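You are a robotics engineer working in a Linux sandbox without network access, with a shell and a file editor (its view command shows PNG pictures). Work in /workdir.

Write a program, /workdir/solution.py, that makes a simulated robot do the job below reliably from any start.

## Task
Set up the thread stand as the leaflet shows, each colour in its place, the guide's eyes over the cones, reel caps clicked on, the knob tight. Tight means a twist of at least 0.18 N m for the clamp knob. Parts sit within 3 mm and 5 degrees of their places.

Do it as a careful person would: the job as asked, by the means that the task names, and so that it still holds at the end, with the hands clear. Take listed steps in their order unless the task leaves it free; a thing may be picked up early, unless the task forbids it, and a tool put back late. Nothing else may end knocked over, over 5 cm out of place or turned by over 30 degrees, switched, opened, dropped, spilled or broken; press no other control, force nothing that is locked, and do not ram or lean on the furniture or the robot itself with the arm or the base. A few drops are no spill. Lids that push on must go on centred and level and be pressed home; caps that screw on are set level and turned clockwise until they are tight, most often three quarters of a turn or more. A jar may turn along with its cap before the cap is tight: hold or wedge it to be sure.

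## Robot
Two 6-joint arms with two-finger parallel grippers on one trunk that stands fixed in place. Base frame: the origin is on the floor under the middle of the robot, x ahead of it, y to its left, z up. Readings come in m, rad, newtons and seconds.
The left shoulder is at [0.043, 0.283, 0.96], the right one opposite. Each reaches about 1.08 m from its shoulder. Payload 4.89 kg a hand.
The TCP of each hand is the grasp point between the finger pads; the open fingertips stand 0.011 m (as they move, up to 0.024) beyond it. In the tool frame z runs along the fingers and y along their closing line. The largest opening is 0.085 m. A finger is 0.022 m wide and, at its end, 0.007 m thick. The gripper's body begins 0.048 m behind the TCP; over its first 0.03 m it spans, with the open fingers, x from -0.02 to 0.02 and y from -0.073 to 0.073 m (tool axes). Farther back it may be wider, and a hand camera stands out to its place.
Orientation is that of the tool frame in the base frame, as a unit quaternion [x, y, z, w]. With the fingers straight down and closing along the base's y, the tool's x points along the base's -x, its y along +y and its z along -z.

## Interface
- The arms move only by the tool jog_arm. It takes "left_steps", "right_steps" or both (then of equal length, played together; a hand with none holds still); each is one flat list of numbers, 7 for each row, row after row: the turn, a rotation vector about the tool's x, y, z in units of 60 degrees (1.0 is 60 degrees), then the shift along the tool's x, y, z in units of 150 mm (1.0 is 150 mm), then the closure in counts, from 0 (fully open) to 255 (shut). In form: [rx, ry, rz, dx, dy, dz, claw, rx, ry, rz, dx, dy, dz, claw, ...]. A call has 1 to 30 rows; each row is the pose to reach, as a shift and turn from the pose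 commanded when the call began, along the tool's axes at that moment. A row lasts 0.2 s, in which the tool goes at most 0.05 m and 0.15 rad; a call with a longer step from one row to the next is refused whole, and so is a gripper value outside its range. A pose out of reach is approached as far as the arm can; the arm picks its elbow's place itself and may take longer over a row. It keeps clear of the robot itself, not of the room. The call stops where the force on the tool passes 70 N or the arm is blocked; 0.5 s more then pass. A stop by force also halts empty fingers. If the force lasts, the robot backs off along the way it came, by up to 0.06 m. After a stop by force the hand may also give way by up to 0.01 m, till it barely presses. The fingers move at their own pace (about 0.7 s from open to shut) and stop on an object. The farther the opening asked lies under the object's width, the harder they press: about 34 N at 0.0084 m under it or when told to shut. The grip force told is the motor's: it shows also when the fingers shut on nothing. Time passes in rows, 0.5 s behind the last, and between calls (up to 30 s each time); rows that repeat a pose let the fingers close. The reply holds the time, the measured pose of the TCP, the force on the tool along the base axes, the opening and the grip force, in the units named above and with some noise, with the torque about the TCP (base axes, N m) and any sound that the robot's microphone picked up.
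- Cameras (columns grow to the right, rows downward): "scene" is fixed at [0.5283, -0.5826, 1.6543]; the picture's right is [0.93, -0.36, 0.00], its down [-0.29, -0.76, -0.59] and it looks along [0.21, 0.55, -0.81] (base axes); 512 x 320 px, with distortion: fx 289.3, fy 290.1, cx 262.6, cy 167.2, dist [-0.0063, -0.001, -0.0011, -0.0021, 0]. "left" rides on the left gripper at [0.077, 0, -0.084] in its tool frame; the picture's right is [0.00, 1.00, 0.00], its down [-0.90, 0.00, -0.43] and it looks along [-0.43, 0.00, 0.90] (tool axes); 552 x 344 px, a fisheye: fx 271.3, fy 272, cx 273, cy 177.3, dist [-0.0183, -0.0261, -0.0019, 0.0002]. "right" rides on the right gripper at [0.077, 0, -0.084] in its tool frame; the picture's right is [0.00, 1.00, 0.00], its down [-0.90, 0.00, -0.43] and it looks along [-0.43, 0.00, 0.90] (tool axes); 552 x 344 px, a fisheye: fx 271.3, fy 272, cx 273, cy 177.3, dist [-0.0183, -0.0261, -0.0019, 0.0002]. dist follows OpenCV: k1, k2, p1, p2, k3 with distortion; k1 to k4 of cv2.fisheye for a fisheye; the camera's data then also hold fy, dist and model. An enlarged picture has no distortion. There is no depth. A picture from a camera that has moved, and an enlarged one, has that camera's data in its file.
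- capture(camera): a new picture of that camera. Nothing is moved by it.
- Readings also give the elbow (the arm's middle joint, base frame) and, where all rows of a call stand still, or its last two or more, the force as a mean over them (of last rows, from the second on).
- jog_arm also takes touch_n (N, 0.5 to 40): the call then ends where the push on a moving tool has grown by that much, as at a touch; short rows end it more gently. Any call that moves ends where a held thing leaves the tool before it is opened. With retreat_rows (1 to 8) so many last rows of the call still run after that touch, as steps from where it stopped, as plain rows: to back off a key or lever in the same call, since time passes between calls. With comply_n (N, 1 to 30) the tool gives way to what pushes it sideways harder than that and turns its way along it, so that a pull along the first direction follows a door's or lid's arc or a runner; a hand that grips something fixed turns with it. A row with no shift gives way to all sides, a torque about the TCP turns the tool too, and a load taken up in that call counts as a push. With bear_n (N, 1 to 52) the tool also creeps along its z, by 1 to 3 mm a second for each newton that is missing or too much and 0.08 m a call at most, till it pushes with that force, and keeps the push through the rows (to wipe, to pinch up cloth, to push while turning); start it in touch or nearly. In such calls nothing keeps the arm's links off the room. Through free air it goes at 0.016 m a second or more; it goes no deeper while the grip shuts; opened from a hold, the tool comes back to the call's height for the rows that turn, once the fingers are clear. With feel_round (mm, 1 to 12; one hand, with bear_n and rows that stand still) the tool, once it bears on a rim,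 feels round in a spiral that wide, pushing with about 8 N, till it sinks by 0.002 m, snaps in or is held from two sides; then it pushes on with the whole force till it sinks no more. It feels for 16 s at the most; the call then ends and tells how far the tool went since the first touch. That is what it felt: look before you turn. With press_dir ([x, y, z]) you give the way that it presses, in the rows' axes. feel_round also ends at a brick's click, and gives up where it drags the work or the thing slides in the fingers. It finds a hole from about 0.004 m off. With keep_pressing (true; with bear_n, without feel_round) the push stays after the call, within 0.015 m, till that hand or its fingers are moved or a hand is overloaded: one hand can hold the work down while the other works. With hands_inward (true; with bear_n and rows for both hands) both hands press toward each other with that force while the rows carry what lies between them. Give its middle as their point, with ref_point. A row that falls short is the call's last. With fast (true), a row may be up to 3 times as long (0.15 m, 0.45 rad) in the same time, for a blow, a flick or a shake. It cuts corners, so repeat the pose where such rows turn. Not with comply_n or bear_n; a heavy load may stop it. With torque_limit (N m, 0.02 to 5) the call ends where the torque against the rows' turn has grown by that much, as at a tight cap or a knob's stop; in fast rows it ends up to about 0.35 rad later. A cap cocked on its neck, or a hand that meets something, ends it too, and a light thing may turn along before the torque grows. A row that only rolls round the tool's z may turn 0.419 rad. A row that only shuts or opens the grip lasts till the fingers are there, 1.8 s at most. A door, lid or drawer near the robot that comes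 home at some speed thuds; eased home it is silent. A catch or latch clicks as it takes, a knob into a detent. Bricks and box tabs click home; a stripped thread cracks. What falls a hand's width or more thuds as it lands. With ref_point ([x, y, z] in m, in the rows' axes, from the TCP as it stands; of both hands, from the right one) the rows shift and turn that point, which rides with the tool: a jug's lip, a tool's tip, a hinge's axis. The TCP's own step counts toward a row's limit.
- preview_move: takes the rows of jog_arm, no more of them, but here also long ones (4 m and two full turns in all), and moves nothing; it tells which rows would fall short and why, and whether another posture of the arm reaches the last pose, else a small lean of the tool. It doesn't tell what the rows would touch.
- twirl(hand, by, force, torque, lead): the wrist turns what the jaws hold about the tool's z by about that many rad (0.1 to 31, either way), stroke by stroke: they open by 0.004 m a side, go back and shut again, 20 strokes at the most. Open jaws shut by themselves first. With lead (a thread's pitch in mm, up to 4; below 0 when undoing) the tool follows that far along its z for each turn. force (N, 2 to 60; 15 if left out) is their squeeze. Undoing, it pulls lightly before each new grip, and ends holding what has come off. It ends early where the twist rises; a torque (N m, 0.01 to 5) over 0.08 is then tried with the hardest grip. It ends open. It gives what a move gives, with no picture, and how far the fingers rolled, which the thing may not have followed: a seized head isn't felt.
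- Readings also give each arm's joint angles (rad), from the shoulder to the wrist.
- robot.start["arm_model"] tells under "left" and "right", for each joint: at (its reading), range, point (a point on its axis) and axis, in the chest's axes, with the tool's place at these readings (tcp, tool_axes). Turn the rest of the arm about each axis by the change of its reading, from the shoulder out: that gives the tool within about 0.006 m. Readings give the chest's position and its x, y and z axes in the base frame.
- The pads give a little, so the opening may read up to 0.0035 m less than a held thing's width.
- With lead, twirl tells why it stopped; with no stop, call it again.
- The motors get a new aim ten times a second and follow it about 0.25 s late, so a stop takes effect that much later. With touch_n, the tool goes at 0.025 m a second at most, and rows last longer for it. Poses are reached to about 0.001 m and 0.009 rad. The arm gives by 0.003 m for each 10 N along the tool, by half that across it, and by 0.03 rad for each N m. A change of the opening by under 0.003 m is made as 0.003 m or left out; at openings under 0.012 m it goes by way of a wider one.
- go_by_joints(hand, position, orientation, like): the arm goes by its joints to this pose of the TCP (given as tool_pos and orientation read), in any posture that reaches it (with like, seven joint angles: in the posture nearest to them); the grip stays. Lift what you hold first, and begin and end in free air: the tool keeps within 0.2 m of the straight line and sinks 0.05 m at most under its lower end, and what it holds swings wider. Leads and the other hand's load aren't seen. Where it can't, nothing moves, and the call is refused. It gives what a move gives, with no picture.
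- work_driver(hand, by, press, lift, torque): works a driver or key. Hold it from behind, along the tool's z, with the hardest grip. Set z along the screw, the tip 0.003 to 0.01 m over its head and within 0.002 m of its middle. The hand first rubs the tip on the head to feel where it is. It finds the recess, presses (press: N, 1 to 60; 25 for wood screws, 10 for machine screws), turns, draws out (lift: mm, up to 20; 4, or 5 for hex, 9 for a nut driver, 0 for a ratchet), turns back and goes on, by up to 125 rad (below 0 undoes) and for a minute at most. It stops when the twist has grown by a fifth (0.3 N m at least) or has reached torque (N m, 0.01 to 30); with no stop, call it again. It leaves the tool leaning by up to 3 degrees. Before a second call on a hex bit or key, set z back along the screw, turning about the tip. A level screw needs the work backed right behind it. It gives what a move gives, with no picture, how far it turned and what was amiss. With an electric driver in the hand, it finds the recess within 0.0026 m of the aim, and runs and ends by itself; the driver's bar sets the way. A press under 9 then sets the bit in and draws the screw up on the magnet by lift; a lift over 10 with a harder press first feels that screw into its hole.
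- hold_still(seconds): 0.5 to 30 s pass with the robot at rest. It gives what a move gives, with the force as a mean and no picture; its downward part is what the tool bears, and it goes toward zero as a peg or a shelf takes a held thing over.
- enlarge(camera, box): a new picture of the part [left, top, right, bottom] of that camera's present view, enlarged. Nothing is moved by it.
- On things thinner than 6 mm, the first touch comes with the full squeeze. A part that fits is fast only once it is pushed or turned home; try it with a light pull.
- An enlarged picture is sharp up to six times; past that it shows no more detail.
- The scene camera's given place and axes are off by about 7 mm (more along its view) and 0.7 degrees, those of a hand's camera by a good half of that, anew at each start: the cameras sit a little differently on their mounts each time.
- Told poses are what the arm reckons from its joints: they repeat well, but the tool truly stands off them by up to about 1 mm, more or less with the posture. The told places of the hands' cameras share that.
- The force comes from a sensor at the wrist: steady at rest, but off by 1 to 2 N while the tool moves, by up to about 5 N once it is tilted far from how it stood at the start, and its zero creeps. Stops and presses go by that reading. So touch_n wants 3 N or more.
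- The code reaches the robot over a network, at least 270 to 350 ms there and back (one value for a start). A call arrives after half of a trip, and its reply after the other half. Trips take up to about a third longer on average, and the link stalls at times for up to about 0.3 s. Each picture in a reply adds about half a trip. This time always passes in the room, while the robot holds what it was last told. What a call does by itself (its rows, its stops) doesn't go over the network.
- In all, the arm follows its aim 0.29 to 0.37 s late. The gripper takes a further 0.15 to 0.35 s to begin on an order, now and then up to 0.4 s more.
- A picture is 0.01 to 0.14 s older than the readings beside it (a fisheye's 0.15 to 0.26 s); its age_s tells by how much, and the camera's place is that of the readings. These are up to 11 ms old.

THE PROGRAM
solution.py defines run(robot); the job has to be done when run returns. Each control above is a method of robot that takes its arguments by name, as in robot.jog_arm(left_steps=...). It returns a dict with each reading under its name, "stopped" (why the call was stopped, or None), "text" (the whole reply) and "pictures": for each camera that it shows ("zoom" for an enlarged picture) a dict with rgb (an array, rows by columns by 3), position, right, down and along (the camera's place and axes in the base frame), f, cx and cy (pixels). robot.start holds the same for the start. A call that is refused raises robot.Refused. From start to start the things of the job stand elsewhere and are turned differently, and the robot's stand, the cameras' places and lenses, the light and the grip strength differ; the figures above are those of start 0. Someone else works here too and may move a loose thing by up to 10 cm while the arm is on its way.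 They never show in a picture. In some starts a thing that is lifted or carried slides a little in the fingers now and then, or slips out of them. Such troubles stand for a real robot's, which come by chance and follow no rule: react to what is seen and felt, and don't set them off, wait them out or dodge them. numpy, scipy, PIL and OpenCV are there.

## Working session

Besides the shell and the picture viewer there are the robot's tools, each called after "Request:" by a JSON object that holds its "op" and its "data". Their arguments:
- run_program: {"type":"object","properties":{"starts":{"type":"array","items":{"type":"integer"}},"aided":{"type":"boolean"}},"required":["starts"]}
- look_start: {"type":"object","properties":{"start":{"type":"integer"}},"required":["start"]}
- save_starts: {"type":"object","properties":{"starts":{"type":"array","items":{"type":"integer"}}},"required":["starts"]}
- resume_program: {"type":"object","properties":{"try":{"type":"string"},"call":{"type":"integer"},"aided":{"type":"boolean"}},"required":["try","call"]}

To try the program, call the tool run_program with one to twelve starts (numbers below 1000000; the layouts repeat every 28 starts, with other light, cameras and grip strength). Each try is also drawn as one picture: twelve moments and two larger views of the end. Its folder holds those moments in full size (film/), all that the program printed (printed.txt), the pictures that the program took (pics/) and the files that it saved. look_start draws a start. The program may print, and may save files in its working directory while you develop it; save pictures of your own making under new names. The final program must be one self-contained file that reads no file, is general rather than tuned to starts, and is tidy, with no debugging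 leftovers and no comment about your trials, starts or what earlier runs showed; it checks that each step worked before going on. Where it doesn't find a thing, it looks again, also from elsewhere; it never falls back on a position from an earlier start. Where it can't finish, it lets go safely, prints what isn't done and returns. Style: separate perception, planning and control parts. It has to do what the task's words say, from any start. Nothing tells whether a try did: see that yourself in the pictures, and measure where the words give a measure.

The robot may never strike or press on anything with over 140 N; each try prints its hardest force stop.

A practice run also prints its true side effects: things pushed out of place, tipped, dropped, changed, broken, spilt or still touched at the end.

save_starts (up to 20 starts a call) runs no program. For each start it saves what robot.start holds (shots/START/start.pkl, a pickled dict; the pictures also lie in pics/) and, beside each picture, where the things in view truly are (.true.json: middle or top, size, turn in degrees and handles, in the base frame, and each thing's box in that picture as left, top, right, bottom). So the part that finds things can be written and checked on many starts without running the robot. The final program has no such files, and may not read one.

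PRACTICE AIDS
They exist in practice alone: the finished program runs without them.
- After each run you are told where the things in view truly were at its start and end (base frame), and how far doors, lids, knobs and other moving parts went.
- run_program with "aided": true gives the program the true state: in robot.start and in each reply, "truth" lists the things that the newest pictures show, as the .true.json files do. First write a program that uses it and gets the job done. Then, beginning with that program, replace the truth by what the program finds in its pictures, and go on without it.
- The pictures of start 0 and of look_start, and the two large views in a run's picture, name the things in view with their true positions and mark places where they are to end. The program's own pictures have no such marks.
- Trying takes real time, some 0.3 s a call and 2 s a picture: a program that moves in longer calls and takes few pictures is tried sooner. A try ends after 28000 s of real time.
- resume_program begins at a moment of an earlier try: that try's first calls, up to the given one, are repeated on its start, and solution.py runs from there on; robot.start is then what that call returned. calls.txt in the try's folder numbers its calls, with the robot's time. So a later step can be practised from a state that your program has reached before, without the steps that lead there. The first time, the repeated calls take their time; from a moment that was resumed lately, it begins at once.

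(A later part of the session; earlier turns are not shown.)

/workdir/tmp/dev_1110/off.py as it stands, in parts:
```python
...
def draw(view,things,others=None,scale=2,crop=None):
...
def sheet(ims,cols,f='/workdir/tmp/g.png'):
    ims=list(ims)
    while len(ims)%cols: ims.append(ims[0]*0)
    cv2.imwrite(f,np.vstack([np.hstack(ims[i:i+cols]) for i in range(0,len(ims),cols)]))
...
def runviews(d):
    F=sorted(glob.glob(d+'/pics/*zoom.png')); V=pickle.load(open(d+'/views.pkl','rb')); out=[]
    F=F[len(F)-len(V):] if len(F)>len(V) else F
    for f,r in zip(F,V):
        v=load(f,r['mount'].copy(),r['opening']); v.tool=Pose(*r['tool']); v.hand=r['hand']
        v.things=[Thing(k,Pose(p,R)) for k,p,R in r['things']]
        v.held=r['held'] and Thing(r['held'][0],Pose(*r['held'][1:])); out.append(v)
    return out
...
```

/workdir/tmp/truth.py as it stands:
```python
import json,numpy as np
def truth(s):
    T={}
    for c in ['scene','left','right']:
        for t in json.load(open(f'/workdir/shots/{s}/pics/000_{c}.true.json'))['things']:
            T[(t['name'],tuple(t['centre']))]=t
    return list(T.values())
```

```bash
cd /workdir; sed -n 1,340p dev/c_planning.py
```

```text
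# ======================================================================================
# Planning
# ======================================================================================

ARM_AXIS, SHOULDER_HEIGHT = np.array([0.06, 0.42]), 0.96
UPPER_ARM, FOREARM, WRIST_ASIDE, WRIST_LINK, TOOL_LENGTH = 0.425, 0.392, 0.134, 0.1, 0.242
ROLL_LIMIT = 2.95
WIDE_SPARE, NARROW_SPARE = 0.016, 0.008  # how much wider than a part the fingers open
LIFT, HOVER = 0.04, 0.016  # how far a part is lifted at first, and how far over its host it is looked at


class Posture:
    """The arm's shape for a tool pose: the reach that it has to spare, its wrist's roll, its links."""

    def __init__(self, hand, tool):
        side, along = SIDE[hand], tool.R[:, 2]
        shoulder = np.array([ARM_AXIS[0], side * ARM_AXIS[1], SHOULDER_HEIGHT])
        wrist = tool.p - TOOL_LENGTH * along
        x, y, _ = wrist - shoulder
        self.heading = np.arctan2(y, x) + side * np.arcsin(WRIST_ASIDE / max(np.hypot(x, y), 0.2))
        outward, aside = yaw_turn(self.heading).T[:2]
        link = unit(np.cross(along, aside))
        joint = wrist - WRIST_LINK * link
        out, high = (joint - shoulder) @ outward, joint[2] - shoulder[2]
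        span = np.hypot(out, high)
        self.spare = min(UPPER_ARM + FOREARM - span, span - 0.22)
        self.roll = np.arctan2(tool.R[:, 0] @ np.cross(along, link), -tool.R[:, 0] @ link)
        cosine = (span ** 2 + UPPER_ARM ** 2 - FOREARM ** 2) / (2 * span * UPPER_ARM)
        rise = np.arctan2(high, out) + np.arccos(np.clip(cosine, -1, 1))
        elbow = shoulder + UPPER_ARM * (np.cos(rise) * outward + np.sin(rise) * UP)
        forearm_end = joint + side * WRIST_ASIDE * aside
        self.links = [(tool.p - 0.14 * along, wrist - 0.015 * along, 0.042), (wrist, joint - 0.015 * link, 0.047),
                      (joint, forearm_end + side * 0.01 * aside, 0.055), (forearm_end, elbow, 0.052)]

    def holds(self, spare):
        return self.spare >= spare and abs(self.roll) <= ROLL_LIMIT


class Body:
    """The hand at one opening, with what it holds (a thing whose pose is in the tool frame)."""

    def __init__(self, hand, opening, held=None):
        bricks = finger_bricks(opening) + HAND_BODY
        self.hand, self.held = hand, held
        self.centres = np.array([brick.centre for brick in bricks])
        self.halves = np.array([brick.half for brick in bricks])
        self.corners = np.vstack([brick.corners() for brick in bricks])

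    def room(self, tool, points, posture=None):
        """The gap between the hand, the arm and the load on one side and points on the other."""
        local = tool.local(points)
        gaps = [0.05]
        near = local[(np.abs(local - [0.02, 0, -0.05]) < 0.125).all(axis=1)]
        if len(near):
            gaps.append(box_distance(np.abs(near[:, None] - self.centres) - self.halves).min())
        for start, end, radius in (posture or Posture(self.hand, tool)).links:
            low = min(start[2], end[2]) - radius
            gaps.append(low - TABLE_HEIGHT)
            high = points[points[:, 2] > low - 0.05]
            if len(high):
                share = np.clip((high - start) @ (end - start) / ((end - start) ** 2).sum(), 0, 1)
                gaps.append(np.linalg.norm(high - start - share[:, None] * (end - start), axis=1).min() - radius)
        if self.held and len(points):
            gaps.append(self.held.distance(local).min())
        return min(gaps)

    def depth(self, tool):
        """How far the lowest point of the hand or its load hangs under the TCP."""
        points = np.vstack([self.corners, self.held.skin()]) if self.held else self.corners
        return -(points @ tool.R[2]).min()


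def skin_of(things):
    return np.vstack([np.zeros((0, 3))] + [thing.skin() for thing in things])


def skin_and_shade(things):
    """The skin, and the space under what hangs high: the hand cannot come straight down there."""
    points = skin_of(things)
    high = skin_of(thing for thing in things if thing.pose.p[2] > TABLE_HEIGHT + 0.15)[::3]
    return np.vstack([points] + [high - depth * UP for depth in np.arange(0.025, 0.19, 0.025)])


@dataclass(frozen=True)
class Grip:
    """Where a part is held. The tool's axis crosses the part's at `crossing`; the tips stay over `floor`."""
    width: float
    floor: float
    crossing: float
    azimuths: tuple = None
    offset: float = 0.0
    cost: float = 0.0
    spare: float = WIDE_SPARE

    @property
    def point(self):
        return np.array([self.offset, 0, self.crossing])

    @property
    def to_take(self):
        return self.width + self.spare

    @property
    def to_leave(self):
        return self.width + NARROW_SPARE

    def narrowed(self):
        """The same grip for a crowded place."""
        return replace(self, spare=NARROW_SPARE, cost=self.cost + 5)

    def tool(self, azimuth, lean):
        """The tool's pose in the part's frame."""
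        axes = tool_axes(azimuth, lean)
        beyond = (self.crossing - self.floor - PAD_HALF_WIDTH * abs(np.sin(lean))) / np.cos(lean)
        return Pose(self.point + (beyond - fingertip(self.width)) * axes[:, 2], axes)


ACROSS_Y, ACROSS_X = (0, np.pi), (np.pi / 2, -np.pi / 2)
GRIPS = {
    "mast": [Grip(0.010, 0.148, 0.168, ACROSS_Y), Grip(0.016, 0.148, 0.168, ACROSS_X, cost=0.3)],
    "holder": [Grip(0.022, 0.0365, 0.047)],
    **{f"{colour} cone": [Grip(0.024, 0.098, 0.109)] for colour in CONE_COLOURS},
    **{f"{colour} reel": [Grip(0.030, 0.035, 0.048)] for colour in REEL_COLOURS},
    "cap": [Grip(0.015, 0.0037, 0.014)],
    "cushion": [Grip(0.040, 0.010, 0.021)],
    "guide": [Grip(0.018, 0.002, 0.013, ACROSS_Y, offset, cost=(offset / 0.03) ** 2)
              for offset in (0.018, -0.018, 0.04, -0.04, 0.065, -0.065)],
    "knob": [Grip(0.028, 0.010, 0.021)],
}
KNOB_GRIP = Grip(0.028, 0.012, 0.023)  # while it is screwed down, from its seat
PERIODS = {"mast": np.pi, "guide": 2 * np.pi}  # the turn after which a part that is not round is the same again
# How far under its host's top a part has to get to be on it; a cap is pressed on from the top.
BITES = {"cushion": 0.0035, "knob": 0.002, "cap": -0.004}
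AZIMUTHS = np.arange(0, 360, 10) * DEG
LEANS = sorted(np.arange(-55, 56, 5) * DEG, key=abs)


@dataclass
class Station:
    """A way to stand at a part: the tool's pose in the part's frame and what it costs."""
    cost: float
    tool: Pose


def station(body, part, tool_in_part, rise, points, to_beat=np.inf):
    """Judges one tool pose at a part, from which the hand must be able to go up by `rise`."""
    tool = part.pose * tool_in_part
    low, high = Posture(body.hand, tool), Posture(body.hand, tool.raised(rise))
    spare = min(low.spare, high.spare)
    if not (low.holds(0.012) and high.holds(0.012)):
        return None
    cost = (max(0.04 - spare, 0) / 0.02) ** 2 + 0.1 * (low.roll / np.pi) ** 2 + 4 * max(abs(low.roll) - 2.7, 0)
    if cost >= to_beat:
        return None
    lowest = tool.p[2] - body.depth(tool)
    room = body.room(tool, points[points[:, 2] > lowest - 0.001], low)
    if room < 0.002 or body.room(tool, part.skin(), low) < 0.0003 or lowest < TABLE_HEIGHT:
        return None
    cost += (max(0.018 - room, 0) / 0.007) ** 2
    return Station(cost, tool_in_part) if cost < to_beat else None


def best_station(body, part, tools, rise, points):
    best = None
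    for tool in tools:
        best = station(body, part, tool, rise, points, best.cost if best else np.inf) or best
    return best


def foot_sight(tool_in_part):
    """The angle, from the fingers' way toward the camera's side, at which the camera sees the part's foot."""
    x, _, z = tool_in_part.inverse().p - CAMERA_PLACE
    return np.arctan2(x, z)


@dataclass(eq=False)
class Place:
    """Where a part goes: its foot's pose on a host (None: the table), and how far over that it meets the host."""
    kind: str
    host: str
    seat: Pose
    rise: float = 0.0

    def pose(self, things):
        hosts = [thing for thing in things if thing.kind == self.host]
        return hosts[0].pose * self.seat if hosts else self.seat

    @property
    def hover(self):
        """How high over its seat a part arrives; the mast can sink far in the fingers on its way."""
        return self.rise + HOVER + 0.02 * (self.kind == "mast")


def assembly_places(cones, reels):
    """The leaflet's steps in their order."""
    def on_base(kind, at, seat, entry):
        return Place(kind, "base", Pose([*at, seat]), entry - seat)

    return ([on_base("mast", SOCKET, PLATE_TOP, SOCKET_TOP)]
            + [on_base("holder", pin, PLATE_TOP, CONE_PIN_TOP) for pin in CONE_PINS]
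            + [on_base(f"{colour} cone", pin, PLATE_TOP + HOLDER_FLANGE, CONE_PIN_TOP)
               for colour, pin in zip(cones, CONE_PINS)]
            + [on_base(f"{colour} reel", pin, PLATE_TOP, REEL_PIN_TOP) for colour, pin in zip(reels, REEL_PINS)]
            + [on_base("cap", pin, PLATE_TOP + REEL_TOP, REEL_PIN_TOP) for pin in REEL_PINS]
            + [on_base("cushion", RING, PLATE_TOP, RING_TOP),
               Place("guide", "mast", Pose(MAST_SHOULDER * UP), MAST_LENGTH - MAST_SHOULDER),
               Place("knob", "guide", Pose(GUIDE_TOP * UP), MAST_LENGTH - MAST_SHOULDER - GUIDE_TOP)])


@dataclass
class Plan:
    """How a part is taken and set down; it is let go `drop` over its place and slides down the rest."""
    cost: float
    part: Thing
    place: Place
    hand: str
    grip: Grip
    take: Pose
    put: Pose
    drop: float
    offered: bool = False  # the part has been tried at its place in this grip

    @property
    def turning(self):
        """Whether a toppled part is only turned over on the table."""
        return self.part.toppled and not self.place.host


def cheapest(plans):
    return min(filter(None, plans), key=lambda plan: plan.cost, default=None)


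def ways_round(kind, tool_in_part):
    """The tool poses, in the part's frame, that hold it alike."""
    yaws = np.arange(0, 6, PERIODS[kind]) if kind in PERIODS else AZIMUTHS
    return [Pose(R=yaw_turn(yaw)) * tool_in_part for yaw in yaws]


def plan_put(hand, grip, tool_in_part, place, drop, things, points):
    """The best way round in which to set down a part that is held so."""
    goal = Thing(place.kind, place.pose(things).raised(drop))
    return best_station(Body(hand, grip.to_leave), goal, ways_round(place.kind, tool_in_part),
                        place.rise - drop + HOVER, points)


def plan_transfer(part, place, things, drop=0.0):
    """The cheapest way to bring a part to a place in one grip."""
    points = skin_and_shade([thing for thing in things if thing is not part])
    best = None
    for crowded, lean, grip, hand in itertools.product((False, True), LEANS, GRIPS[part.kind], HANDS):
        grip = grip.narrowed() if crowded else grip
        cost = grip.cost + (lean / (28 * DEG)) ** 2 + drop / 0.0075
        if (best and cost >= best.cost) or foot_sight(grip.tool(0, lean)) > 7 * DEG:
            continue
        for azimuth in grip.azimuths or (0,):
            tool = grip.tool(azimuth, lean)
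            put = plan_put(hand, grip, tool, place, drop, things, points)
            take = put and best_station(Body(hand, grip.to_take), part,
                                        [tool] if grip.azimuths else ways_round(part.kind, tool), LIFT, points)
            if take:
                best = cheapest([best, Plan(cost + take.cost + put.cost, part, place, hand, grip,
                                            take.tool, put.tool, drop)])
    return best


def free_spots(part, things, top, count=4):
    """Places on the table, near the part and within reach of both arms, with room for the hand round them."""
    free = cv2.erode(top, np.ones((21, 21) if part.toppled else (3, 3)))
    points = skin_of(thing for thing in things if thing is not part)
    cells = np.clip(np.round((points[:, :2] - GRID[0, 0]) / CELL).astype(int), 0, np.array(top.shape) - 1)
    free[cells[:, 0], cells[:, 1]] = 0
    radius = BOUNDS[part.kind].half[:2 + part.toppled].max()
    room = CELL * cv2.distanceTransform(np.uint8(free), cv2.DIST_L2, 5) - radius
    reach = np.hypot(GRID[..., 0] - ARM_AXIS[0], np.abs(GRID[..., 1]) + ARM_AXIS[1])
    cost = (20 * np.maximum(0.06 - room, 0) + 10 * np.maximum(reach - 0.82, 0)
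            + np.linalg.norm(GRID - part.pose.p[:2], axis=-1) + np.where(room < 0.02, np.inf, 0))
    for _ in range(count):
        cell = np.unravel_index(cost.argmin(), cost.shape)
        if not np.isfinite(cost[cell]):
            return
        for yaw in np.arange(4 if part.kind == "guide" else 1) * np.pi / 2:
            yield Place(part.kind, None, Pose([*GRID[cell], TABLE_HEIGHT], yaw_turn(yaw)))
        cost[np.linalg.norm(GRID - GRID[cell], axis=-1) < 0.09] = np.inf


# How a toppled part is held, and the tilt (degrees) from which it settles upright when it is let go.
RIGHTING = {"mast": (Grip(0.016, 0, 0.125), 0), "holder": (Grip(0.0225, 0, 0.046), 36),
            "cushion": (Grip(0.040, 0, 0.012), 20), "cap": (Grip(0.028, 0, 0.0015), 40),
            "knob": (Grip(0.028, 0, 0.018), 4),
            **{f"{colour} cone": (Grip(0.050, 0, 0.06), 6) for colour in CONE_COLOURS},
            **{f"{colour} reel": (Grip(0.028, 0, 0.0275), 6) for colour in REEL_COLOURS}}


# Further grips for a part that lies awkwardly: across it at other places, and from end to end.
OTHER_GRIPS = {"holder": [Grip(0.056, 0, 0.002)],
               **{f"{colour} cone": [Grip(0.055, 0, 0.03), Grip(0.045, 0, 0.08), Grip(0.024, 0, 0.107, cost=4)]
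                  for colour in CONE_COLOURS},
               **{f"{colour} reel": [Grip(0.03, 0, 0.008), Grip(0.03, 0, 0.047)] for colour in REEL_COLOURS}}
LENGTHS = {"holder": 0.05, "cushion": 0.037, "knob": 0.024, **{f"{colour} reel": 0.055 for colour in REEL_COLOURS}}


def lean_cost(tool):
    return ((np.pi - tool.tilt) / (35 * DEG)) ** 2


def toppled_grips(part, heading, awkward):
    """Grips for a toppled part whose top has that heading, each with the line along which the fingers close."""
    grips = [RIGHTING[part.kind][0]] + OTHER_GRIPS.get(part.kind, []) * awkward
    if part.kind == "mast":
        width = 0.010 if abs(part.pose.R[2, 0]) > 0.7 else 0.016
        grips = [Grip(width, 0, grips[0].crossing + shift, cost=abs(shift) / 0.03)
                 for shift in (0, 0.035, -0.035, -0.07, -0.1)[:5 if awkward else 2]]
    cants = (0, -15, 15, -30, 30) if awkward else (0,)
    holds = [(replace(grip, cost=grip.cost + abs(cant) / 7), (yaw_turn(heading) @ turn([cant * DEG, 0, 0]))[:, 1])
             for grip, cant in itertools.product(grips, cants)]
    if awkward and part.kind in LENGTHS and part.pose.R[2, 2] > -0.5:
        holds.append((Grip(LENGTHS[part.kind], 0, LENGTHS[part.kind] / 2, cost=2), part.pose.R[:, 2]))
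    return holds + [(grip.narrowed(), closing) for grip, closing in holds if awkward]


def toppled_grasps(part, points, awkward):
    """Ways to take a toppled part, cheapest first: plans that lack their end, and the heading of the part's top."""
    axis, floor = part.pose.R[:, 2], part.skin()[:, 2].min() + 0.0012
    headings = AZIMUTHS[::3] if axis[2] < -0.95 else [np.arctan2(axis[1], axis[0])]
    holds = [(heading, *hold) for heading in headings for hold in toppled_grips(part, heading, awkward)]
    grasps = []
    for (heading, grip, closing), hand, side in itertools.product(holds, HANDS, (1, -1)):
        body, point, tip = Body(hand, grip.to_take), part.pose.apply(grip.point), fingertip(grip.width)
        level = unit(np.cross(side * closing, -UP))
        for lean in LEANS:
            axes = np.column_stack([level, side * closing, np.cross(level, side * closing)]) @ turn([0, lean, 0])
            depth = max(body.depth(Pose(R=axes)), Body(hand, grip.width).depth(Pose(R=axes)))
            deepest = tip - (point[2] - depth - floor) / axes[2, 2]
            for beyond in {min(deepest, past) for past in (0.009, 0.003, -0.001)[:2 + awkward] if deepest > -0.004}:
                tool = Pose(point + (beyond - tip) * axes[:, 2], axes)
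                take = station(body, part, part.pose.inverse() * tool, LIFT / (1 + awkward), points)
                if take:
                    cost = grip.cost + take.cost + lean_cost(tool) + (0.009 - beyond) / 0.008
```

```bash
cd /workdir; sed -n 340,646p dev/c_planning.py; cat dev/d_control.py
```

```text
                    cost = grip.cost + take.cost + lean_cost(tool) + (0.009 - beyond) / 0.008
                    grasps.append((Plan(cost, part, None, hand, grip, take.tool, take.tool, 0.0), heading))
    return sorted(grasps, key=lambda pair: pair[0].cost)[:60 if awkward else None]


def plan_turning(grasps, goals, points):
    """The cheapest way to leave a toppled part at one of the goals: (spot, heading, tilt, cost)."""
    best = None
    for grasp, heading in grasps:
        part, body = grasp.part, Body(grasp.hand, grasp.grip.to_leave)
        headed = yaw_turn(-heading) @ part.pose.R
        upright = turn([0, -np.arctan2(headed[0, 2], headed[2, 2]), 0]) @ headed
        for tilt in {goal[2] for goal in goals}:
            lying = resting(part.kind, turn([0, tilt, 0]) @ upright, BOUNDS[part.kind].centre, np.zeros(2), 0.0)
            tool = lying * grasp.take
            drop = max(body.depth(tool) - tool.p[2] + 0.001, 0)
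            own_cost = grasp.cost + lean_cost(tool) + (drop / 0.004) ** 2
            for spot, yaw, _, extra in (goal for goal in goals if goal[2] == tilt):
                cost = own_cost + extra
                if drop > 0.01 or tool.R[2, 2] > -0.5 or (best and cost >= best.cost):
                    continue
                seat = Pose(spot, yaw_turn(yaw)) * lying.raised(drop)
                put = station(body, Thing(part.kind, seat), grasp.take, LIFT, points)
                if put:
                    best = cheapest([best, replace(grasp, cost=cost + put.cost, place=Place(part.kind, None, seat))])
    return best


def plan_righting(grasps, place, spots, things):
    """The cheapest way to stand a toppled part up in one grip: the mast in its socket, others on a spot."""
    points = skin_and_shade(things)
    if place.kind != "mast":
        tilts = np.linspace(0, RIGHTING[place.kind][1], 3) * DEG
        return plan_turning(grasps, [(spot, yaw, tilt, 0.7 * (tilt / tilts[-1]) ** 2)
                                     for spot in spots for yaw in AZIMUTHS[::2] for tilt in tilts], points)
    plans = []
    for grasp, _ in grasps:
        square = np.abs(grasp.take.R[:, 1]).max() > 0.99
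        steep = grasp.take.R[2, 2] < -0.55 and foot_sight(grasp.take) < 7 * DEG
        put = square and steep and plan_put(grasp.hand, grasp.grip, grasp.take, place, 0.0, things, points)
        if put:
            plans.append(replace(grasp, cost=grasp.cost + put.cost + lean_cost(put.tool), place=place, put=put.tool))
    return cheapest(plans)


def plan_recovery(part, place, things, top, awkward=False):
    """The next move for a toppled part: standing it up, or else laying it where that can be done."""
    others = [thing for thing in things if thing is not part]
    points, tilt = skin_and_shade(others), RESTING_TILTS[part.kind][0] * DEG
    spots = [spot.seat.p for spot in free_spots(part, things, top)]
    grasps = toppled_grasps(part, points, awkward)
    best = plan_righting(grasps, place, spots, others)
    if best and best.cost < 10:
        return best
    for spot, yaw in itertools.product(spots[:3], AZIMUTHS[::4]):
        first = plan_turning(grasps, [(spot, yaw, tilt, 0.0), (spot, yaw, max(tilt, 100 * DEG), 1.0)], points)
        if first and not (best and 0.5 * first.cost + 6 >= best.cost):
            laid = Thing(part.kind, first.place.seat)
            onward = plan_righting(toppled_grasps(laid, points, False), place, [spot], others)
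            best = cheapest([best, onward and replace(first, cost=0.5 * first.cost + onward.cost + 2)])
    return best if best or awkward else plan_recovery(part, place, things, top, awkward=True)


def plan_direct(part, place, things):
    """The cheapest transfer to a place; a part that is guided by a long pin may be let go early."""
    drops = (0, 0.02) if place.kind.endswith(("reel", "holder")) else (0,)
    return cheapest(plan_transfer(part, place, things, drop) for drop in drops)


def plan_fitting(parts, place, things, top):
    """The cheapest way to bring one of the upright parts to its place: at once, or else to a better spot first."""
    best = cheapest(plan_direct(part, place, things) for part in parts)
    if place.kind == "mast" or (best and best.cost < 5):
        return best
    for part in parts:
        for spot in free_spots(part, things, top):
            onward = plan_direct(Thing(part.kind, spot.seat), place, [thing for thing in things if thing is not part])
            first = onward and plan_transfer(part, spot, things)
            if first:
                best = cheapest([best, replace(first, cost=0.5 * first.cost + onward.cost + 2)])
    return best


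def plan_clearing(parts, loose, things, top):
    """A way to put aside the loose part that stands nearest to one of the parts, and so may be in the way."""
    gaps = [(min(other.distance(part.skin()).min() for part in parts), other) for other in loose
            if other not in parts and other.kind in GRIPS and other.kind != "mast" and not other.toppled]
    for gap, other in sorted(gaps, key=lambda pair: pair[0]):
        for spot in free_spots(other, things, top) if gap < 0.045 else ():
            plan = plan_transfer(other, spot, things)
            if plan:
                return plan
    return None


def plan_step(place, loose, things, top):
    """The next move toward getting one of the loose parts to the place; one that has fallen goes first."""
    parts = [part for part in loose if part.kind == place.kind]
    for part in parts:
        recovery = part.toppled and part.kind in RIGHTING and plan_recovery(part, place, things, top)
        if recovery:
            return recovery
    upright = [part for part in parts if not part.toppled]
    on_base = [part for part in upright if part.pose.p[2] > TABLE_HEIGHT + 0.3 * PLATE_TOP]
    return parts and (plan_fitting(on_base, place, things, top) or plan_fitting(upright, place, things, top)
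                      or plan_clearing(parts, loose, things, top))


def replan_put(plan, held, place, things, top):
    """A new way to set down a part that is in the fingers already: at its place, or on the table.

    A part that would not go on may sit askew in the fingers, so it is rather set down and taken anew.
    """
    tool_in_part, points = held.pose.inverse(), skin_and_shade(things)
    onward = [(place, 0.0), (place, plan.drop)] if place and place.kind == held.kind else []
    aside = [] if onward and held.kind == "mast" else [(spot, 0.0) for spot in free_spots(plan.part, things, top)]
    for goal, drop in aside + onward if plan.offered else onward + aside:
        put = plan_put(plan.hand, plan.grip, tool_in_part, goal, drop, things, points)
        if put:
            return replace(plan, place=goal, put=put.tool, drop=drop)
    raise Setback(f"there is no way to set the {held.kind} down")


SOCKET_GRIPS = [Grip(0.028, 0.025, 0.036, ACROSS_X), Grip(0.022, 0.025, 0.036, ACROSS_Y)]
HANDY_SPOT = (0.6, 0.0, TABLE_HEIGHT)
TOO_HARD, LONGEST_SLIDE = 7.5, 0.04  # the cost of a step for which the base is slid, and how far at most


def strain(base, places, others):
    """What the hardest step costs with the base standing so. All but the mast can be brought to a handy spot first."""
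    built, worst = [base] + [thing for thing in others if thing.kind in ("leaflet", "block")], 0.0
    masts = [thing for thing in others if thing.kind == "mast" and not thing.toppled]
    for place in places:
        seat = place.pose(built)
        part = masts[0] if masts and place.kind == "mast" else Thing(place.kind, Pose(HANDY_SPOT, seat.R))
        plan = plan_direct(part, place, built)
        if not plan:
            return np.inf
        worst = max(worst, plan.cost)
        built.append(Thing(place.kind, seat))
    return worst


def plan_socket_grip(base, goal, points):
    """The cheapest way to hold the base by its socket while it slides to the goal."""
    socket, skin, plans = Pose([*SOCKET, 0]), base.skin(), []
    pins = skin[np.linalg.norm((base.pose * socket).local(skin)[:, :2], axis=1) > 0.025]
    for grip, lean, hand in itertools.product(SOCKET_GRIPS, LEANS, HANDS):
        for tool in (socket * grip.tool(azimuth, lean) for azimuth in grip.azimuths):
            ends = [station(Body(hand, grip.to_take), Thing("base", pose), tool, LIFT,
                            np.vstack([points, pins + pose.p - base.pose.p])) for pose in (base.pose, goal)]
            if all(ends):
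                cost = sum(end.cost for end in ends) + lean_cost(base.pose * tool)
                plans.append(Plan(cost, base, Place("base", None, goal), hand, grip, tool, tool, 0.0))
    return cheapest(plans)


def plan_slide(base, places, things):
    """Where a place on the base is too hard to reach: the short slide over free table that helps most."""
    others = [thing for thing in things if thing is not base]
    points, best = skin_and_shade(others), (strain(base, places, others), None)
    for heading in np.arange(90, 271, 22.5) * DEG if best[0] > TOO_HARD else ():
        way = [base.pose.shifted(length * yaw_turn(heading)[:, 0]) for length in np.linspace(0, LONGEST_SLIDE, 9)]
        free = list(itertools.takewhile(lambda pose: Thing("base", pose).distance(points).min() > 0.006, way[1:]))
        cost = strain(Thing("base", free[-1]), places, others) if len(free) > 2 else np.inf
        plan = cost < best[0] and plan_socket_grip(base, free[-1], points)
        if plan:
            best = (cost, plan)
    return best[1]


@dataclass
class Strokes:
    """How the knob is screwed down: from this tool pose (in the knob's frame), clockwise by `sweep`."""
    cost: float
    hand: str
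    tool: Pose
    sweep: float


def plan_strokes(knob, things):
    """The hand and the lean with which the knob can be turned far in each stroke."""
    points = skin_of(thing for thing in things if thing.kind not in ("knob", "mast"))
    knob, grip, options = Thing("knob", Pose(knob.pose.p)), KNOB_GRIP, []
    for hand, lean in itertools.product(HANDS, np.arange(0, 46, 5) * DEG):
        body = Body(hand, grip.to_take)
        stations = [station(body, knob, grip.tool(azimuth, lean), LIFT, points) for azimuth in AZIMUTHS]
        for first, steps in itertools.product(range(len(stations)), range(4, 16)):
            swept = [stations[first - i] for i in range(steps + 1)]
            if all(swept):
                sweep = steps * AZIMUTHS[1]
                cost = max(s.cost for s in swept) + (lean / (35 * DEG)) ** 2 + np.pi / sweep
                options.append(Strokes(cost, hand, swept[0].tool, sweep))
    return cheapest(options)


def glide(start, goal, pace=0.045, spin=None):
    """Poses along a straight way, a row apart. The tool turns about the vertical by `spin` in all."""
    if spin is None:
        spin = wrap(azimuth_of(goal) - azimuth_of(start))
    rest = turn_vector(yaw_turn(-spin) @ goal.R @ start.R.T)
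    angle = np.hypot(spin, np.linalg.norm(rest)) if abs(rest[2]) < 0.02 else abs(spin) + np.linalg.norm(rest)
    count = int(np.ceil(max(np.linalg.norm(goal.p - start.p) / pace, angle / 0.135, 1e-6)))
    return [Pose(start.p + share * (goal.p - start.p), yaw_turn(share * spin) @ turn(share * rest) @ start.R)
            for share in np.arange(1, count + 1) / count]


def within_reach(hand, tool, spare=0.008):
    """The pose, drawn back toward the shoulder as far as the arm needs."""
    inward = unit(np.array([ARM_AXIS[0], SIDE[hand] * ARM_AXIS[1], tool.p[2]]) - tool.p)
    for _ in range(6):
        missing = spare - Posture(hand, tool).spare
        if missing <= 0:
            break
        tool = tool.shifted((missing + 0.001) * inward)
    return tool


def route_margin(body, start, poses, points):
    """By how much a way keeps the gap that it should: a small one straight over its ends, else a wide one."""
    ends = [(end, min(0.5 * body.room(end, points), 0.004)) for end in (start, poses[-1])]
    margin, last, roll = np.inf, start, Posture(body.hand, start).roll
    for pose in poses:
        for tool in glide(last, pose, 0.016):
            posture = Posture(body.hand, tool)
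            if posture.spare < 0.002 or abs(posture.roll) > ROLL_LIMIT + 0.07 or abs(posture.roll - roll) > 1:
                return -np.inf
            wanted = min([0.022] + [gap + 0.5 * np.linalg.norm((tool.p - end.p)[:2])
                                    + 0.1 * np.linalg.norm(tool.R - end.R) for end, gap in ends])
            margin, roll = min(margin, body.room(tool, points, posture) - wanted), posture.roll
        last = pose
    return margin


def plan_route(body, start, goal, things, headroom):
    """A way up, across and down again; across, nothing hangs lower than `headroom` over the table.

    Where the arm cannot reach over what stands between, the way bends round it near one of its ends.
    """
    points = skin_of(things)
    lowest = TABLE_HEIGHT + headroom + max(body.depth(start), body.depth(goal))
    short = wrap(azimuth_of(goal) - azimuth_of(start))
    asides = [0.13 * yaw_turn(heading * DEG)[:, 0] for heading in (90, -90, 125, -125)]
    bends = [([], [])] + [([], [aside]) for aside in asides] + [([aside], []) for aside in asides]
    best = (-0.012, None)
    for (first, last), extra, spin in itertools.product(bends, (0, 0.03, 0.06, 0.1, 0.14, 0.19),
                                                        (short, short - np.copysign(2 * np.pi, short))):
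        if first + last and best[0] > -0.003:
            break
        over_start, over_goal = (end.raised(max(lowest + extra - end.p[2], 0)) for end in (start, goal))
        out = [over_start] + [over_start.shifted(aside) for aside in first]
        home = [over_goal.shifted(aside) for aside in last] + [over_goal]
        legs = glide(start, over_start, 0.03)
        for end, following in zip(out + home, out[1:] + home):
            legs += [end] + glide(end, following, 0.042, spin if end is out[-1] else 0.0)
        poses = [within_reach(body.hand, pose) for pose in legs + [over_goal] + glide(over_goal, goal, 0.03)]
        margin = route_margin(body, start, poses, points)
        if margin >= 0:
            return poses
        if margin > best[0]:
            best = (margin, poses)
    if best[1] is None:
        raise Setback("there is no free way for the hand")
    return best[1]


def viewpoint(target, distance, azimuth, lean):
    """The tool pose from which the camera has `target` in the middle of what the hand leaves free."""
    axes = tool_axes(azimuth, lean)
    sight = np.array([-np.sin(16 * DEG), 0, np.cos(16 * DEG)])
    return Pose(target - axes @ (CAMERA_PLACE + distance * sight), axes)


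def vantage_points(hand, target, things, subject=None):
    """Two tool poses, well apart, with a close view of `target` that nothing but the subject blocks."""
    body, points, options = Body(hand, WIDEST), skin_and_shade(things), []
    for distance, lean, azimuth in itertools.product((0.25, 0.31, 0.39), np.array([10, -5, 25]) * DEG, AZIMUTHS[::2]):
        tool = viewpoint(target, distance, azimuth, lean)
        posture, sight = Posture(hand, tool), unit(tool.apply(CAMERA_PLACE) - target)
        if posture.holds(0.02) and body.room(tool, points, posture) > 0.03:
            ray = target + np.arange(0.02, distance, 0.006)[:, None] * sight
            gap = min(thing.distance(ray).min() for thing in things if thing is not subject)
            cost = distance / 0.08 + abs(lean - 10 * DEG) + 0.2 * abs(posture.roll) + max(0.02 - gap, 0) / 0.005
            options.append((cost, sight, tool))
    chosen = []
    for _, sight, tool in sorted(options, key=lambda option: option[0]):
        if all(sight @ other < np.cos(27 * DEG) for other, _ in chosen):
            chosen.append((sight, tool))
    return [tool for _, tool in chosen[:2]]


def descent(top, bottom, marks):
    """Heights, a row apart, that pass the marks slowly."""
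    heights = [top]
    while heights[-1] > bottom:
        near = min(abs(heights[-1] - mark) for mark in marks) < 0.008
        heights.append(max(heights[-1] - (0.0016 if near else 0.005), bottom))
    return heights[1:]


def search_pattern(azimuth):
    """Level shifts: none, then two rings. Those along the camera's view, where a picture tells least, come first."""
    shifts = [np.zeros(3)]
    for radius, count in ((0.0012, 6), (0.0023, 12)):
        angles = sorted(np.arange(count) * 360 / count - 180, key=lambda angle: min(angle % 180, -angle % 180))
        shifts += [radius * yaw_turn(azimuth + angle * DEG)[:, 0] for angle in angles]
    return shifts


# ======================================================================================
# Control
# ======================================================================================

WIDE, MEDIUM = (103, 0, 443, 340), (143, 0, 403, 260)  # parts of a hand camera's picture


class Arm:
    """One arm with its gripper and camera. Rows count from the commanded pose, so that is kept track of."""

    def __init__(self, robot, hand):
        self.robot, self.hand = robot, hand
        self.reply = robot.start
        self.aim = self.tool
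        self.claw = 0
        self.mount = np.zeros(6)
        self.held = None

    def reading(self, name):
        return np.array(self.reply[f"{self.hand}_{name}"], float)

    @property
    def tool(self):
        return Pose(self.reading("tool_pos"), Rotation.from_quat(self.reading("orientation")).as_matrix())

    @property
    def opening(self):
        return float(self.reading("opening"))

    @property
    def load(self):
        """The held thing where it is now."""
        return Thing(self.held.kind, self.tool * self.held.pose)

    @property
    def body(self):
        return Body(self.hand, max(self.opening, WIDEST * (1 - self.claw / 255)), self.held)

    def set_opening(self, opening):
        """Takes effect with the next rows."""
        self.claw = float(np.clip(255 * (1 - opening / WIDEST), 0, 255))

    def rows(self, poses):
        steps = []
        for pose in poses:
            step = self.aim.inverse() * pose
            steps += [*turn_vector(step.R) / (60 * DEG), *step.p / 0.15, self.claw]
        return {f"{self.hand}_steps": [float(value) for value in steps]}

    def take_reply(self, reply, asked, free):
        """Notes a reply. In free air the aim is drawn toward the measured pose, so that it cannot drift."""
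        self.reply = reply
        error = asked.inverse() * self.tool
        astray = np.linalg.norm(error.p) > 0.002 or np.linalg.norm(turn_vector(error.R)) > 0.015
        share = 1.0 if reply["stopped"] or (free and astray) else 0.15 * free
        self.aim = asked * Pose(share * error.p, turn(share * turn_vector(error.R)))

    def follow(self, poses, free=True, **options):
        """Goes through the poses, a row each; tells why the arm stopped, if it did."""
        rows, last = [], self.aim
        for pose in poses:
            rows += glide(last, pose, 0.049)
            last = pose
        while rows:
            turned = [np.linalg.norm(turn_vector(self.aim.R.T @ row.R)) > 2.9 for row in rows[:28]]
            count = turned.index(True) if any(turned) else len(turned)
            part, rows = rows[:count], rows[count:]
            self.take_reply(self.robot.jog_arm(**self.rows(part), **options), part[-1], free)
            note("  jog", self.hand, len(part), {k: v for k, v in options.items() if k != "press_dir"}, (self.reply["stopped"] or "")[:110], "t", self.reply.get("t"), "p", self.tool.p, "off", 1000 * (self.tool.p - part[-1].p), "F", self.reading("contact_force"), "M", self.reading("moment"), "open %.4f" % self.opening, [l for l in self.reply["text"].splitlines() if l.startswith("heard")])  # DEV
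            if self.reply["stopped"]:
                return self.reply["stopped"]
        return None

    def move(self, poses):
        """Goes along a way through free air and comes to rest."""
        stopped = self.follow(poses + poses[-1:])
        if stopped:
            raise Setback(f"the {self.hand} arm was stopped: {stopped}")

    def grip(self, opening):
        """Opens or shuts the fingers where the hand stands."""
        self.set_opening(opening)
        self.follow([self.aim], free=False)

    def feel_along(self, poses, force):
        """Goes along a straight way till something is touched; tells whether it was."""
        start, way = self.aim, poses[-1].p - self.aim.p
        if not self.follow(poses, free=False, touch_n=force):
            return False
        if "measured" not in self.reply["stopped"]:
            self.aim = Pose(start.p + way * (way @ (self.tool.p - start.p)) / (way @ way), self.aim.R)
        return True

    def approach(self, goal):
        """Goes straight to the goal, where nothing should be in the way."""
        if self.feel_along(glide(self.aim, goal, 0.005), 4.5):
            raise Setback(f"the {self.hand} hand touched something on its way")

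    def bear_down(self, force, spiral):
        """Pushes down with that force and feels round for the way in."""
        down = [float(value) for value in self.aim.R.T @ -UP]
        self.follow([self.aim] * 4, free=False, bear_n=force, feel_round=spiral, press_dir=down)
        self.aim = self.tool

    def swing(self, axis, angle, pace, **options):
        """Turns the hand about an upright axis; tells why it stopped, if it did."""
        count = int(np.ceil(abs(angle) / pace))
        rows = [self.aim.nudged([0, 0, 0, 0, 0, angle * (i + 1) / count], Pose(axis)) for i in range(count)]
        return self.follow(rows, free=False, **options)

    def twist(self, axis):
        """The torque on the tool about an upright axis."""
        return self.reading("moment")[2] + np.cross(self.tool.p - axis, self.reading("contact_force"))[2]

    def wrench(self, axis, angle, torque):
        """Shuts the fingers and turns by `angle` at most, in steps; tells whether `torque` was met at rest."""
        self.follow([self.aim] * 3, free=False)
        unloaded, way, left = self.twist(axis), np.sign(angle), abs(angle)
        self.grip(0)
        while True:
            met = way * (unloaded - self.twist(axis))
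            note("wrench left %.1f met %.3f az %.1f" % (left / DEG, met, azimuth_of(self.tool) / DEG))  # DEV
            if met >= torque or left <= 0:
                return met >= torque
            step = min(np.clip(7 * (torque - met), 0.8, 2.0) * DEG, left)
            self.follow([self.aim.nudged([0, 0, 0, 0, 0, way * step], Pose(axis))] * 3, free=False)
            left -= step

    def rise(self, height, pace=0.015):
        self.move([within_reach(self.hand, pose) for pose in glide(self.aim, self.aim.raised(height), pace)])

    def heard(self, sound):
        return any(sound in line for line in self.reply["text"].splitlines() if line.startswith("heard"))

    def look(self, box=WIDE, past_load=False):
        picture = self.robot.enlarge(camera=self.hand, box=list(box))["pictures"]["zoom"]
        view = View(picture, self.tool, self.opening, self.mount, self.held if past_load else None)
        keep_view(self, view)  # DEV
        return view
```

```bash
cd /workdir; cat > tmp/t80.py <<'E'
import sys; sys.path.insert(0,'/workdir/dev')
from off import *
for d,idx in (('runs/037_start0',(9,10,11,12)),):
    V=runviews(d); print(d,len(V))
    sheet([draw(V[i],[],scale=1) for i in idx],2)
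    print(V[9].rgb.shape)
E
python tmp/t80.py; grep -n "SAY\|SETBACK" runs/037_start0/log.txt | head -30; grep -n "SAY\|SETBACK" runs/037_start9/log.txt | head -40;  grep -n "SAY\|SETBACK" runs/037_start15/log.txt | head -30
```

```text
runs/037_start0 21
(552, 552, 3)
32:SAY calibrated 0.89 [0.7994 0.0325 0.7403] -86.3 [ 3.9  5.7 -4.8 -1.   3.6 -6.4] [-0.3 -0.6  4.1 -3.7 -7.   4.6]
60:SAY DROP mast share 0.85 [0.8565 0.0356 0.818 ]
63:SETBACK the right arm was stopped: dropped on purpose
72:SAY  | sup 0.21 293 [ 0.4  1.9 24.4] tilt 0.5 yaw 0.3
98:SAY    looked round: base 0.89 missing ['mast']
124:SAY    looked round: base 0.89 missing ['mast']
150:SAY    looked round: base 0.89 missing ['mast']
32:SAY calibrated 0.92 [ 0.8183 -0.0224  0.7396] 91.6 [-0.1 -4.5 -3.3 -1.8  6.3  2.8] [ 0.6 -3.2  2.4  3.3  6.5  0.5]
60:SAY DROP mast share 0.69 [ 0.7621 -0.0349  0.8755]
63:SETBACK the right arm was stopped: dropped on purpose
71:SAY  | sup 0.27 249 [-1.4 -0.4 -2.5] tilt 0.7 yaw 3.8
87:SAY    examined mast sup 0.55 274 [ 0.7856 -0.0565  0.7564] tilt 91
93:SAY    examined mast sup 0.38 250 [ 0.9873 -0.1956  0.8341] tilt 122
110:SAY    looked round: base 0.90 missing ['mast']
136:SAY    looked round: base 0.93 missing ['mast']
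151:SAY    examined mast sup 0.78 239 [ 0.8957 -0.1793  0.7586] tilt 90
168:SAY    looked round: base 0.93 missing ['mast']
32:SAY calibrated 0.92 [ 0.8717 -0.0325  0.7394] 113.1 [-1.3  2.9 -3.5 -2.4  1.2 -4.6] [ 1.3 -1.  -5.6  4.7 -0.2  1.2]
61:SAY DROP mast share 0.14 [ 0.8764 -0.3191  0.8761]
64:SETBACK the right arm was stopped: dropped on purpose
81:SAY    examined mast sup 0.82 323 [ 0.8302 -0.3207  0.7428] tilt 90
87:SAY    examined knob sup 0.96 130 [ 0.6114 -0.2875  0.7472] tilt 67
105:SAY    looked round: base 0.91 missing []
124:SAY    examined mast sup 0.86 169 [ 1.1482 -0.3566  0.7412] tilt 92
144:SAY staged purple reel r0 tries 0 h -0.2>-0.2
145:SETBACK there is no way to bring the mast to its place
173:SAY    looked round: base 0.92 missing []
174:SETBACK there is no way to bring the mast to its place
202:SAY    looked round: base 0.93 missing []
203:SETBACK there is no way to bring the mast to its place
231:SAY    looked round: base 0.91 missing []
232:SETBACK there is no way to bring the mast to its place
260:SAY    looked round: base 0.93 missing []
261:SETBACK there is no way to bring the mast to its place
289:SAY    looked round: base 0.92 missing []
290:SETBACK there is no way to bring the mast to its place
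318:SAY    looked round: base 0.91 missing []
319:SETBACK there is no way to bring the mast to its place
347:SAY    looked round: base 0.92 missing []
348:SETBACK there is no way to bring the mast to its place
```

View /workdir/tmp/g.png

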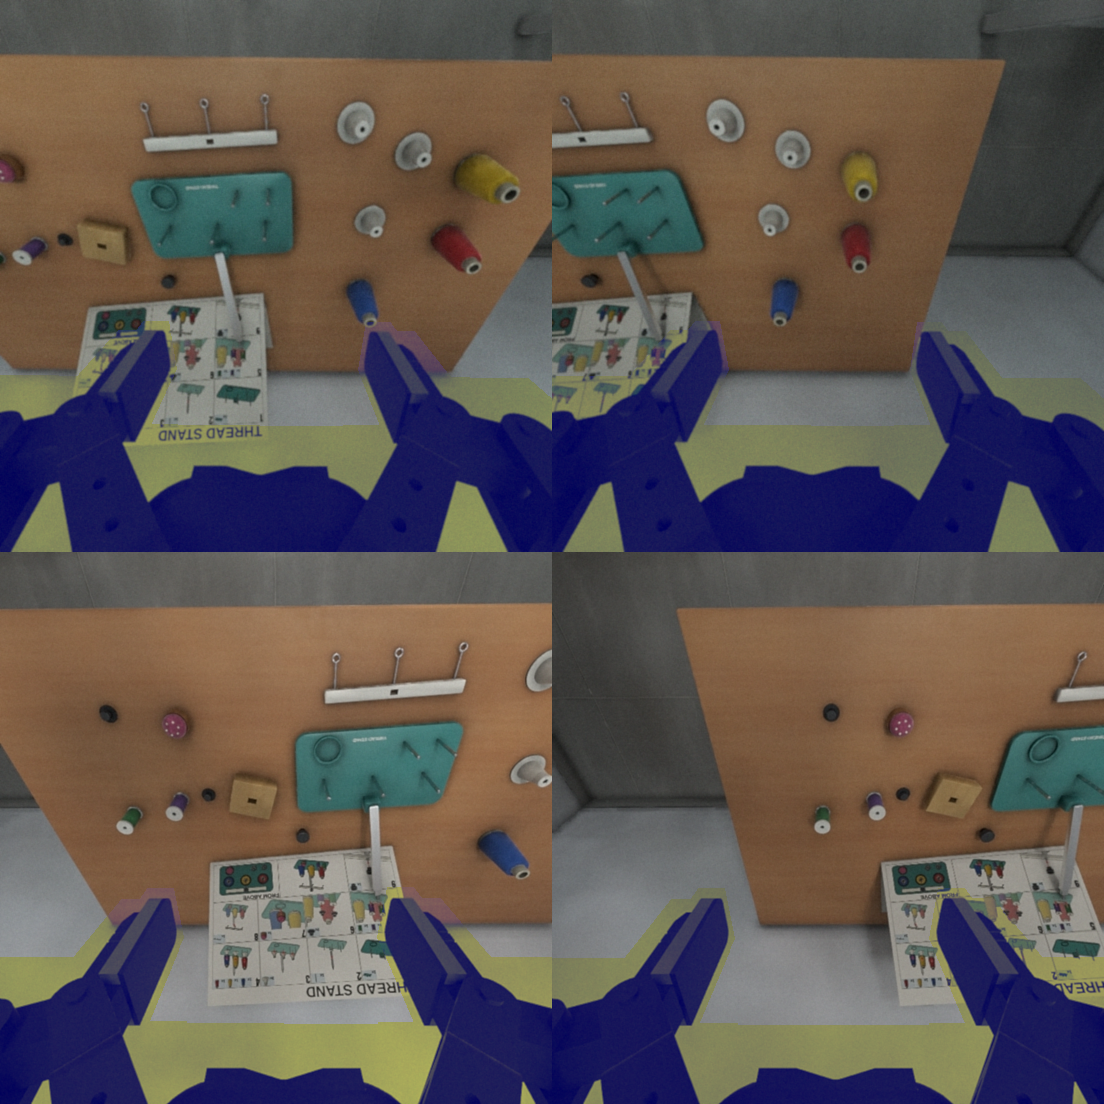

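```bash
cd /workdir; cp tmp/final_v2.py solution.py; rm -rf tmp/dev_1255; cp -r dev tmp/dev_1255
for d in 037_start0 037_start9 037_start15 037_start19 034_start19 018_start6 018_start4 025_start10 025_start25 025_start16 025_start22; do echo "== $d"; grep -n "SAY DROP\|examined\|SETBACK\|looked round\|  view" runs/$d/log.txt | awk '/  view/{v=$3; next} {print v, $0}' | grep -i "mast\|guide" | cut -c1-150 | head -12; done; ls runs/037_start0 runs/025_start10; cat runs/037_start0/printed.txt | tail -30
```

```text
== 037_start0
6 60:SAY DROP mast share 0.85 [0.8565 0.0356 0.818 ]
12 98:SAY    looked round: base 0.89 missing ['mast']
16 124:SAY    looked round: base 0.89 missing ['mast']
20 150:SAY    looked round: base 0.89 missing ['mast']
== 037_start9
6 60:SAY DROP mast share 0.69 [ 0.7621 -0.0349  0.8755]
14 87:SAY    examined mast sup 0.55 274 [ 0.7856 -0.0565  0.7564] tilt 91
16 93:SAY    examined mast sup 0.38 250 [ 0.9873 -0.1956  0.8341] tilt 122
16 110:SAY    looked round: base 0.90 missing ['mast']
20 136:SAY    looked round: base 0.93 missing ['mast']
26 151:SAY    examined mast sup 0.78 239 [ 0.8957 -0.1793  0.7586] tilt 90
26 168:SAY    looked round: base 0.93 missing ['mast']
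== 037_start15
6 61:SAY DROP mast share 0.14 [ 0.8764 -0.3191  0.8761]
12 81:SAY    examined mast sup 0.82 323 [ 0.8302 -0.3207  0.7428] tilt 90
17 124:SAY    examined mast sup 0.86 169 [ 1.1482 -0.3566  0.7412] tilt 92
20 145:SETBACK there is no way to bring the mast to its place
24 174:SETBACK there is no way to bring the mast to its place
28 203:SETBACK there is no way to bring the mast to its place
32 232:SETBACK there is no way to bring the mast to its place
36 261:SETBACK there is no way to bring the mast to its place
40 290:SETBACK there is no way to bring the mast to its place
44 319:SETBACK there is no way to bring the mast to its place
48 348:SETBACK there is no way to bring the mast to its place
== 037_start19
6 60:SAY DROP mast share 0.62 [0.8191 0.0542 0.8459]
14 87:SAY    examined mast sup 0.75 329 [ 0.8338 -0.1642  0.7434] tilt 90
18 126:SAY    examined mast sup 0.83 330 [ 0.8872 -0.4531  0.743 ] tilt 90
22 147:SAY    examined mast sup 0.83 330 [ 0.887  -0.4527  0.7431] tilt 90
26 168:SAY    examined mast sup 0.82 346 [ 0.8862 -0.4536  0.7434] tilt 90
== 034_start19
17 104:SAY    examined mast sup 0.83 356 [0.7794 0.0385 0.7651] tilt 96
26 259:SETBACK the mast does not go on
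32 378:SETBACK the mast does not go on
38 497:SETBACK the mast does not go on
== 018_start6
12 83:   examined mast sup 0.88 [ 0.7897 -0.1547  0.7436] tilt 90
16 122:   examined mast sup 0.84 [ 0.826  -0.4738  0.7437] tilt 90
83 539:SETBACK the guide does not sit in its place
== 018_start4
88 567:   examined guide sup 0.28 [ 1.1058 -0.637   0.7401] tilt 0
88 569:   examined guide sup 0.00 [ 1.294 -0.386  0.74 ] tilt 0
90 576:   examined guide sup 0.28 [0.9658 0.6778 0.7368] tilt 0
90 593:   looked round: base 0.91 missing ['guide']
95 606:   examined guide sup 0.17 [ 1.1742 -0.6273  0.7401] tilt 0
95 623:   looked round: base 0.85 missing ['guide']
100 637:   examined guide sup 0.26 [ 1.1081 -0.6373  0.74  ] tilt 0
101 642:   examined guide sup 0.26 [1.1085 0.6559 0.74  ] tilt 0
101 659:   looked round: base 0.79 missing ['guide']
== 025_start10
6 62:SAY DROP mast share 0.28 [ 0.932  -0.2295  0.874 ]
11 81:SAY    examined mast sup 0.31 170 [ 1.1985 -0.2353  0.7479] tilt 90
12 85:SAY    examined mast sup 0.67 156 [ 0.9947 -0.6328  0.7483] tilt 90
12 104:SETBACK there is no way to bring the mast to its place
17 119:SAY    examined mast sup 0.61 156 [ 1.0025 -0.6326  0.749 ] tilt 90
17 138:SETBACK there is no way to bring the mast to its place
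22 153:SAY    examined mast sup 0.62 156 [ 0.9934 -0.6333  0.7476] tilt 90
22 172:SETBACK there is no way to bring the mast to its place
27 187:SAY    examined mast sup 0.69 156 [ 0.9988 -0.6302  0.757 ] tilt 94
27 206:SETBACK there is no way to bring the mast to its place
32 221:SAY    examined mast sup 0.44 155 [ 0.9972 -0.6364  0.7446] tilt 90
33 225:SAY    examined mast sup 0.53 157 [ 0.996  -0.2323  0.779 ] tilt 106
== 025_start25
6 62:SAY DROP mast share 0.53 [ 0.804  -0.1693  0.8752]
12 82:SAY    examined mast sup 0.47 311 [ 0.8632 -0.7336  0.7423] tilt 90
12 84:SAY    examined mast sup 0.00 0 [ 1.058 -0.722  0.748] tilt 90
13 89:SAY    examined mast sup 0.62 157 [1.071  0.5745 0.748 ] tilt 90
13 108:SETBACK there is no way to bring the mast to its place
18 123:SAY    examined mast sup 0.60 157 [1.051  0.5704 0.7503] tilt 91
18 142:SETBACK there is no way to bring the mast to its place
23 157:SAY    examined mast sup 0.64 158 [1.0534 0.5745 0.748 ] tilt 90
23 176:SETBACK there is no way to bring the mast to its place
28 191:SAY    examined mast sup 0.60 158 [1.0564 0.5776 0.7449] tilt 90
30 198:SAY    examined mast sup 0.48 311 [ 0.8641 -0.7336  0.7424] tilt 90
30 200:SAY    examined mast sup 0.00 0 [ 1.056 -0.722  0.748] tilt 90
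== 025_start16
72 479:SAY DROP guide share 0.41 [0.6553 0.0639 0.8759]
78 499:SAY    examined guide sup 0.98 233 [0.6567 0.062  0.7392] tilt 0
== 025_start22
78 502:SAY DROP guide share 0.21 [ 0.7297 -0.0131  0.8177]
84 521:SAY    examined guide sup 1.00 233 [ 0.7259 -0.013   0.74  ] tilt 0
runs/025_start10:
calls.txt
film
film.png
log.txt
pics
printed.txt
solution.py
truths.pkl
views.pkl

runs/037_start0:
calls.txt
film
film.png
log.txt
pics
printed.txt
solution.py
views.pkl
mast: the right arm was stopped: dropped on purpose
Stopped: the mast is not to be found. Not done: fit the mast, tighten the knob, straighten the guide.
```

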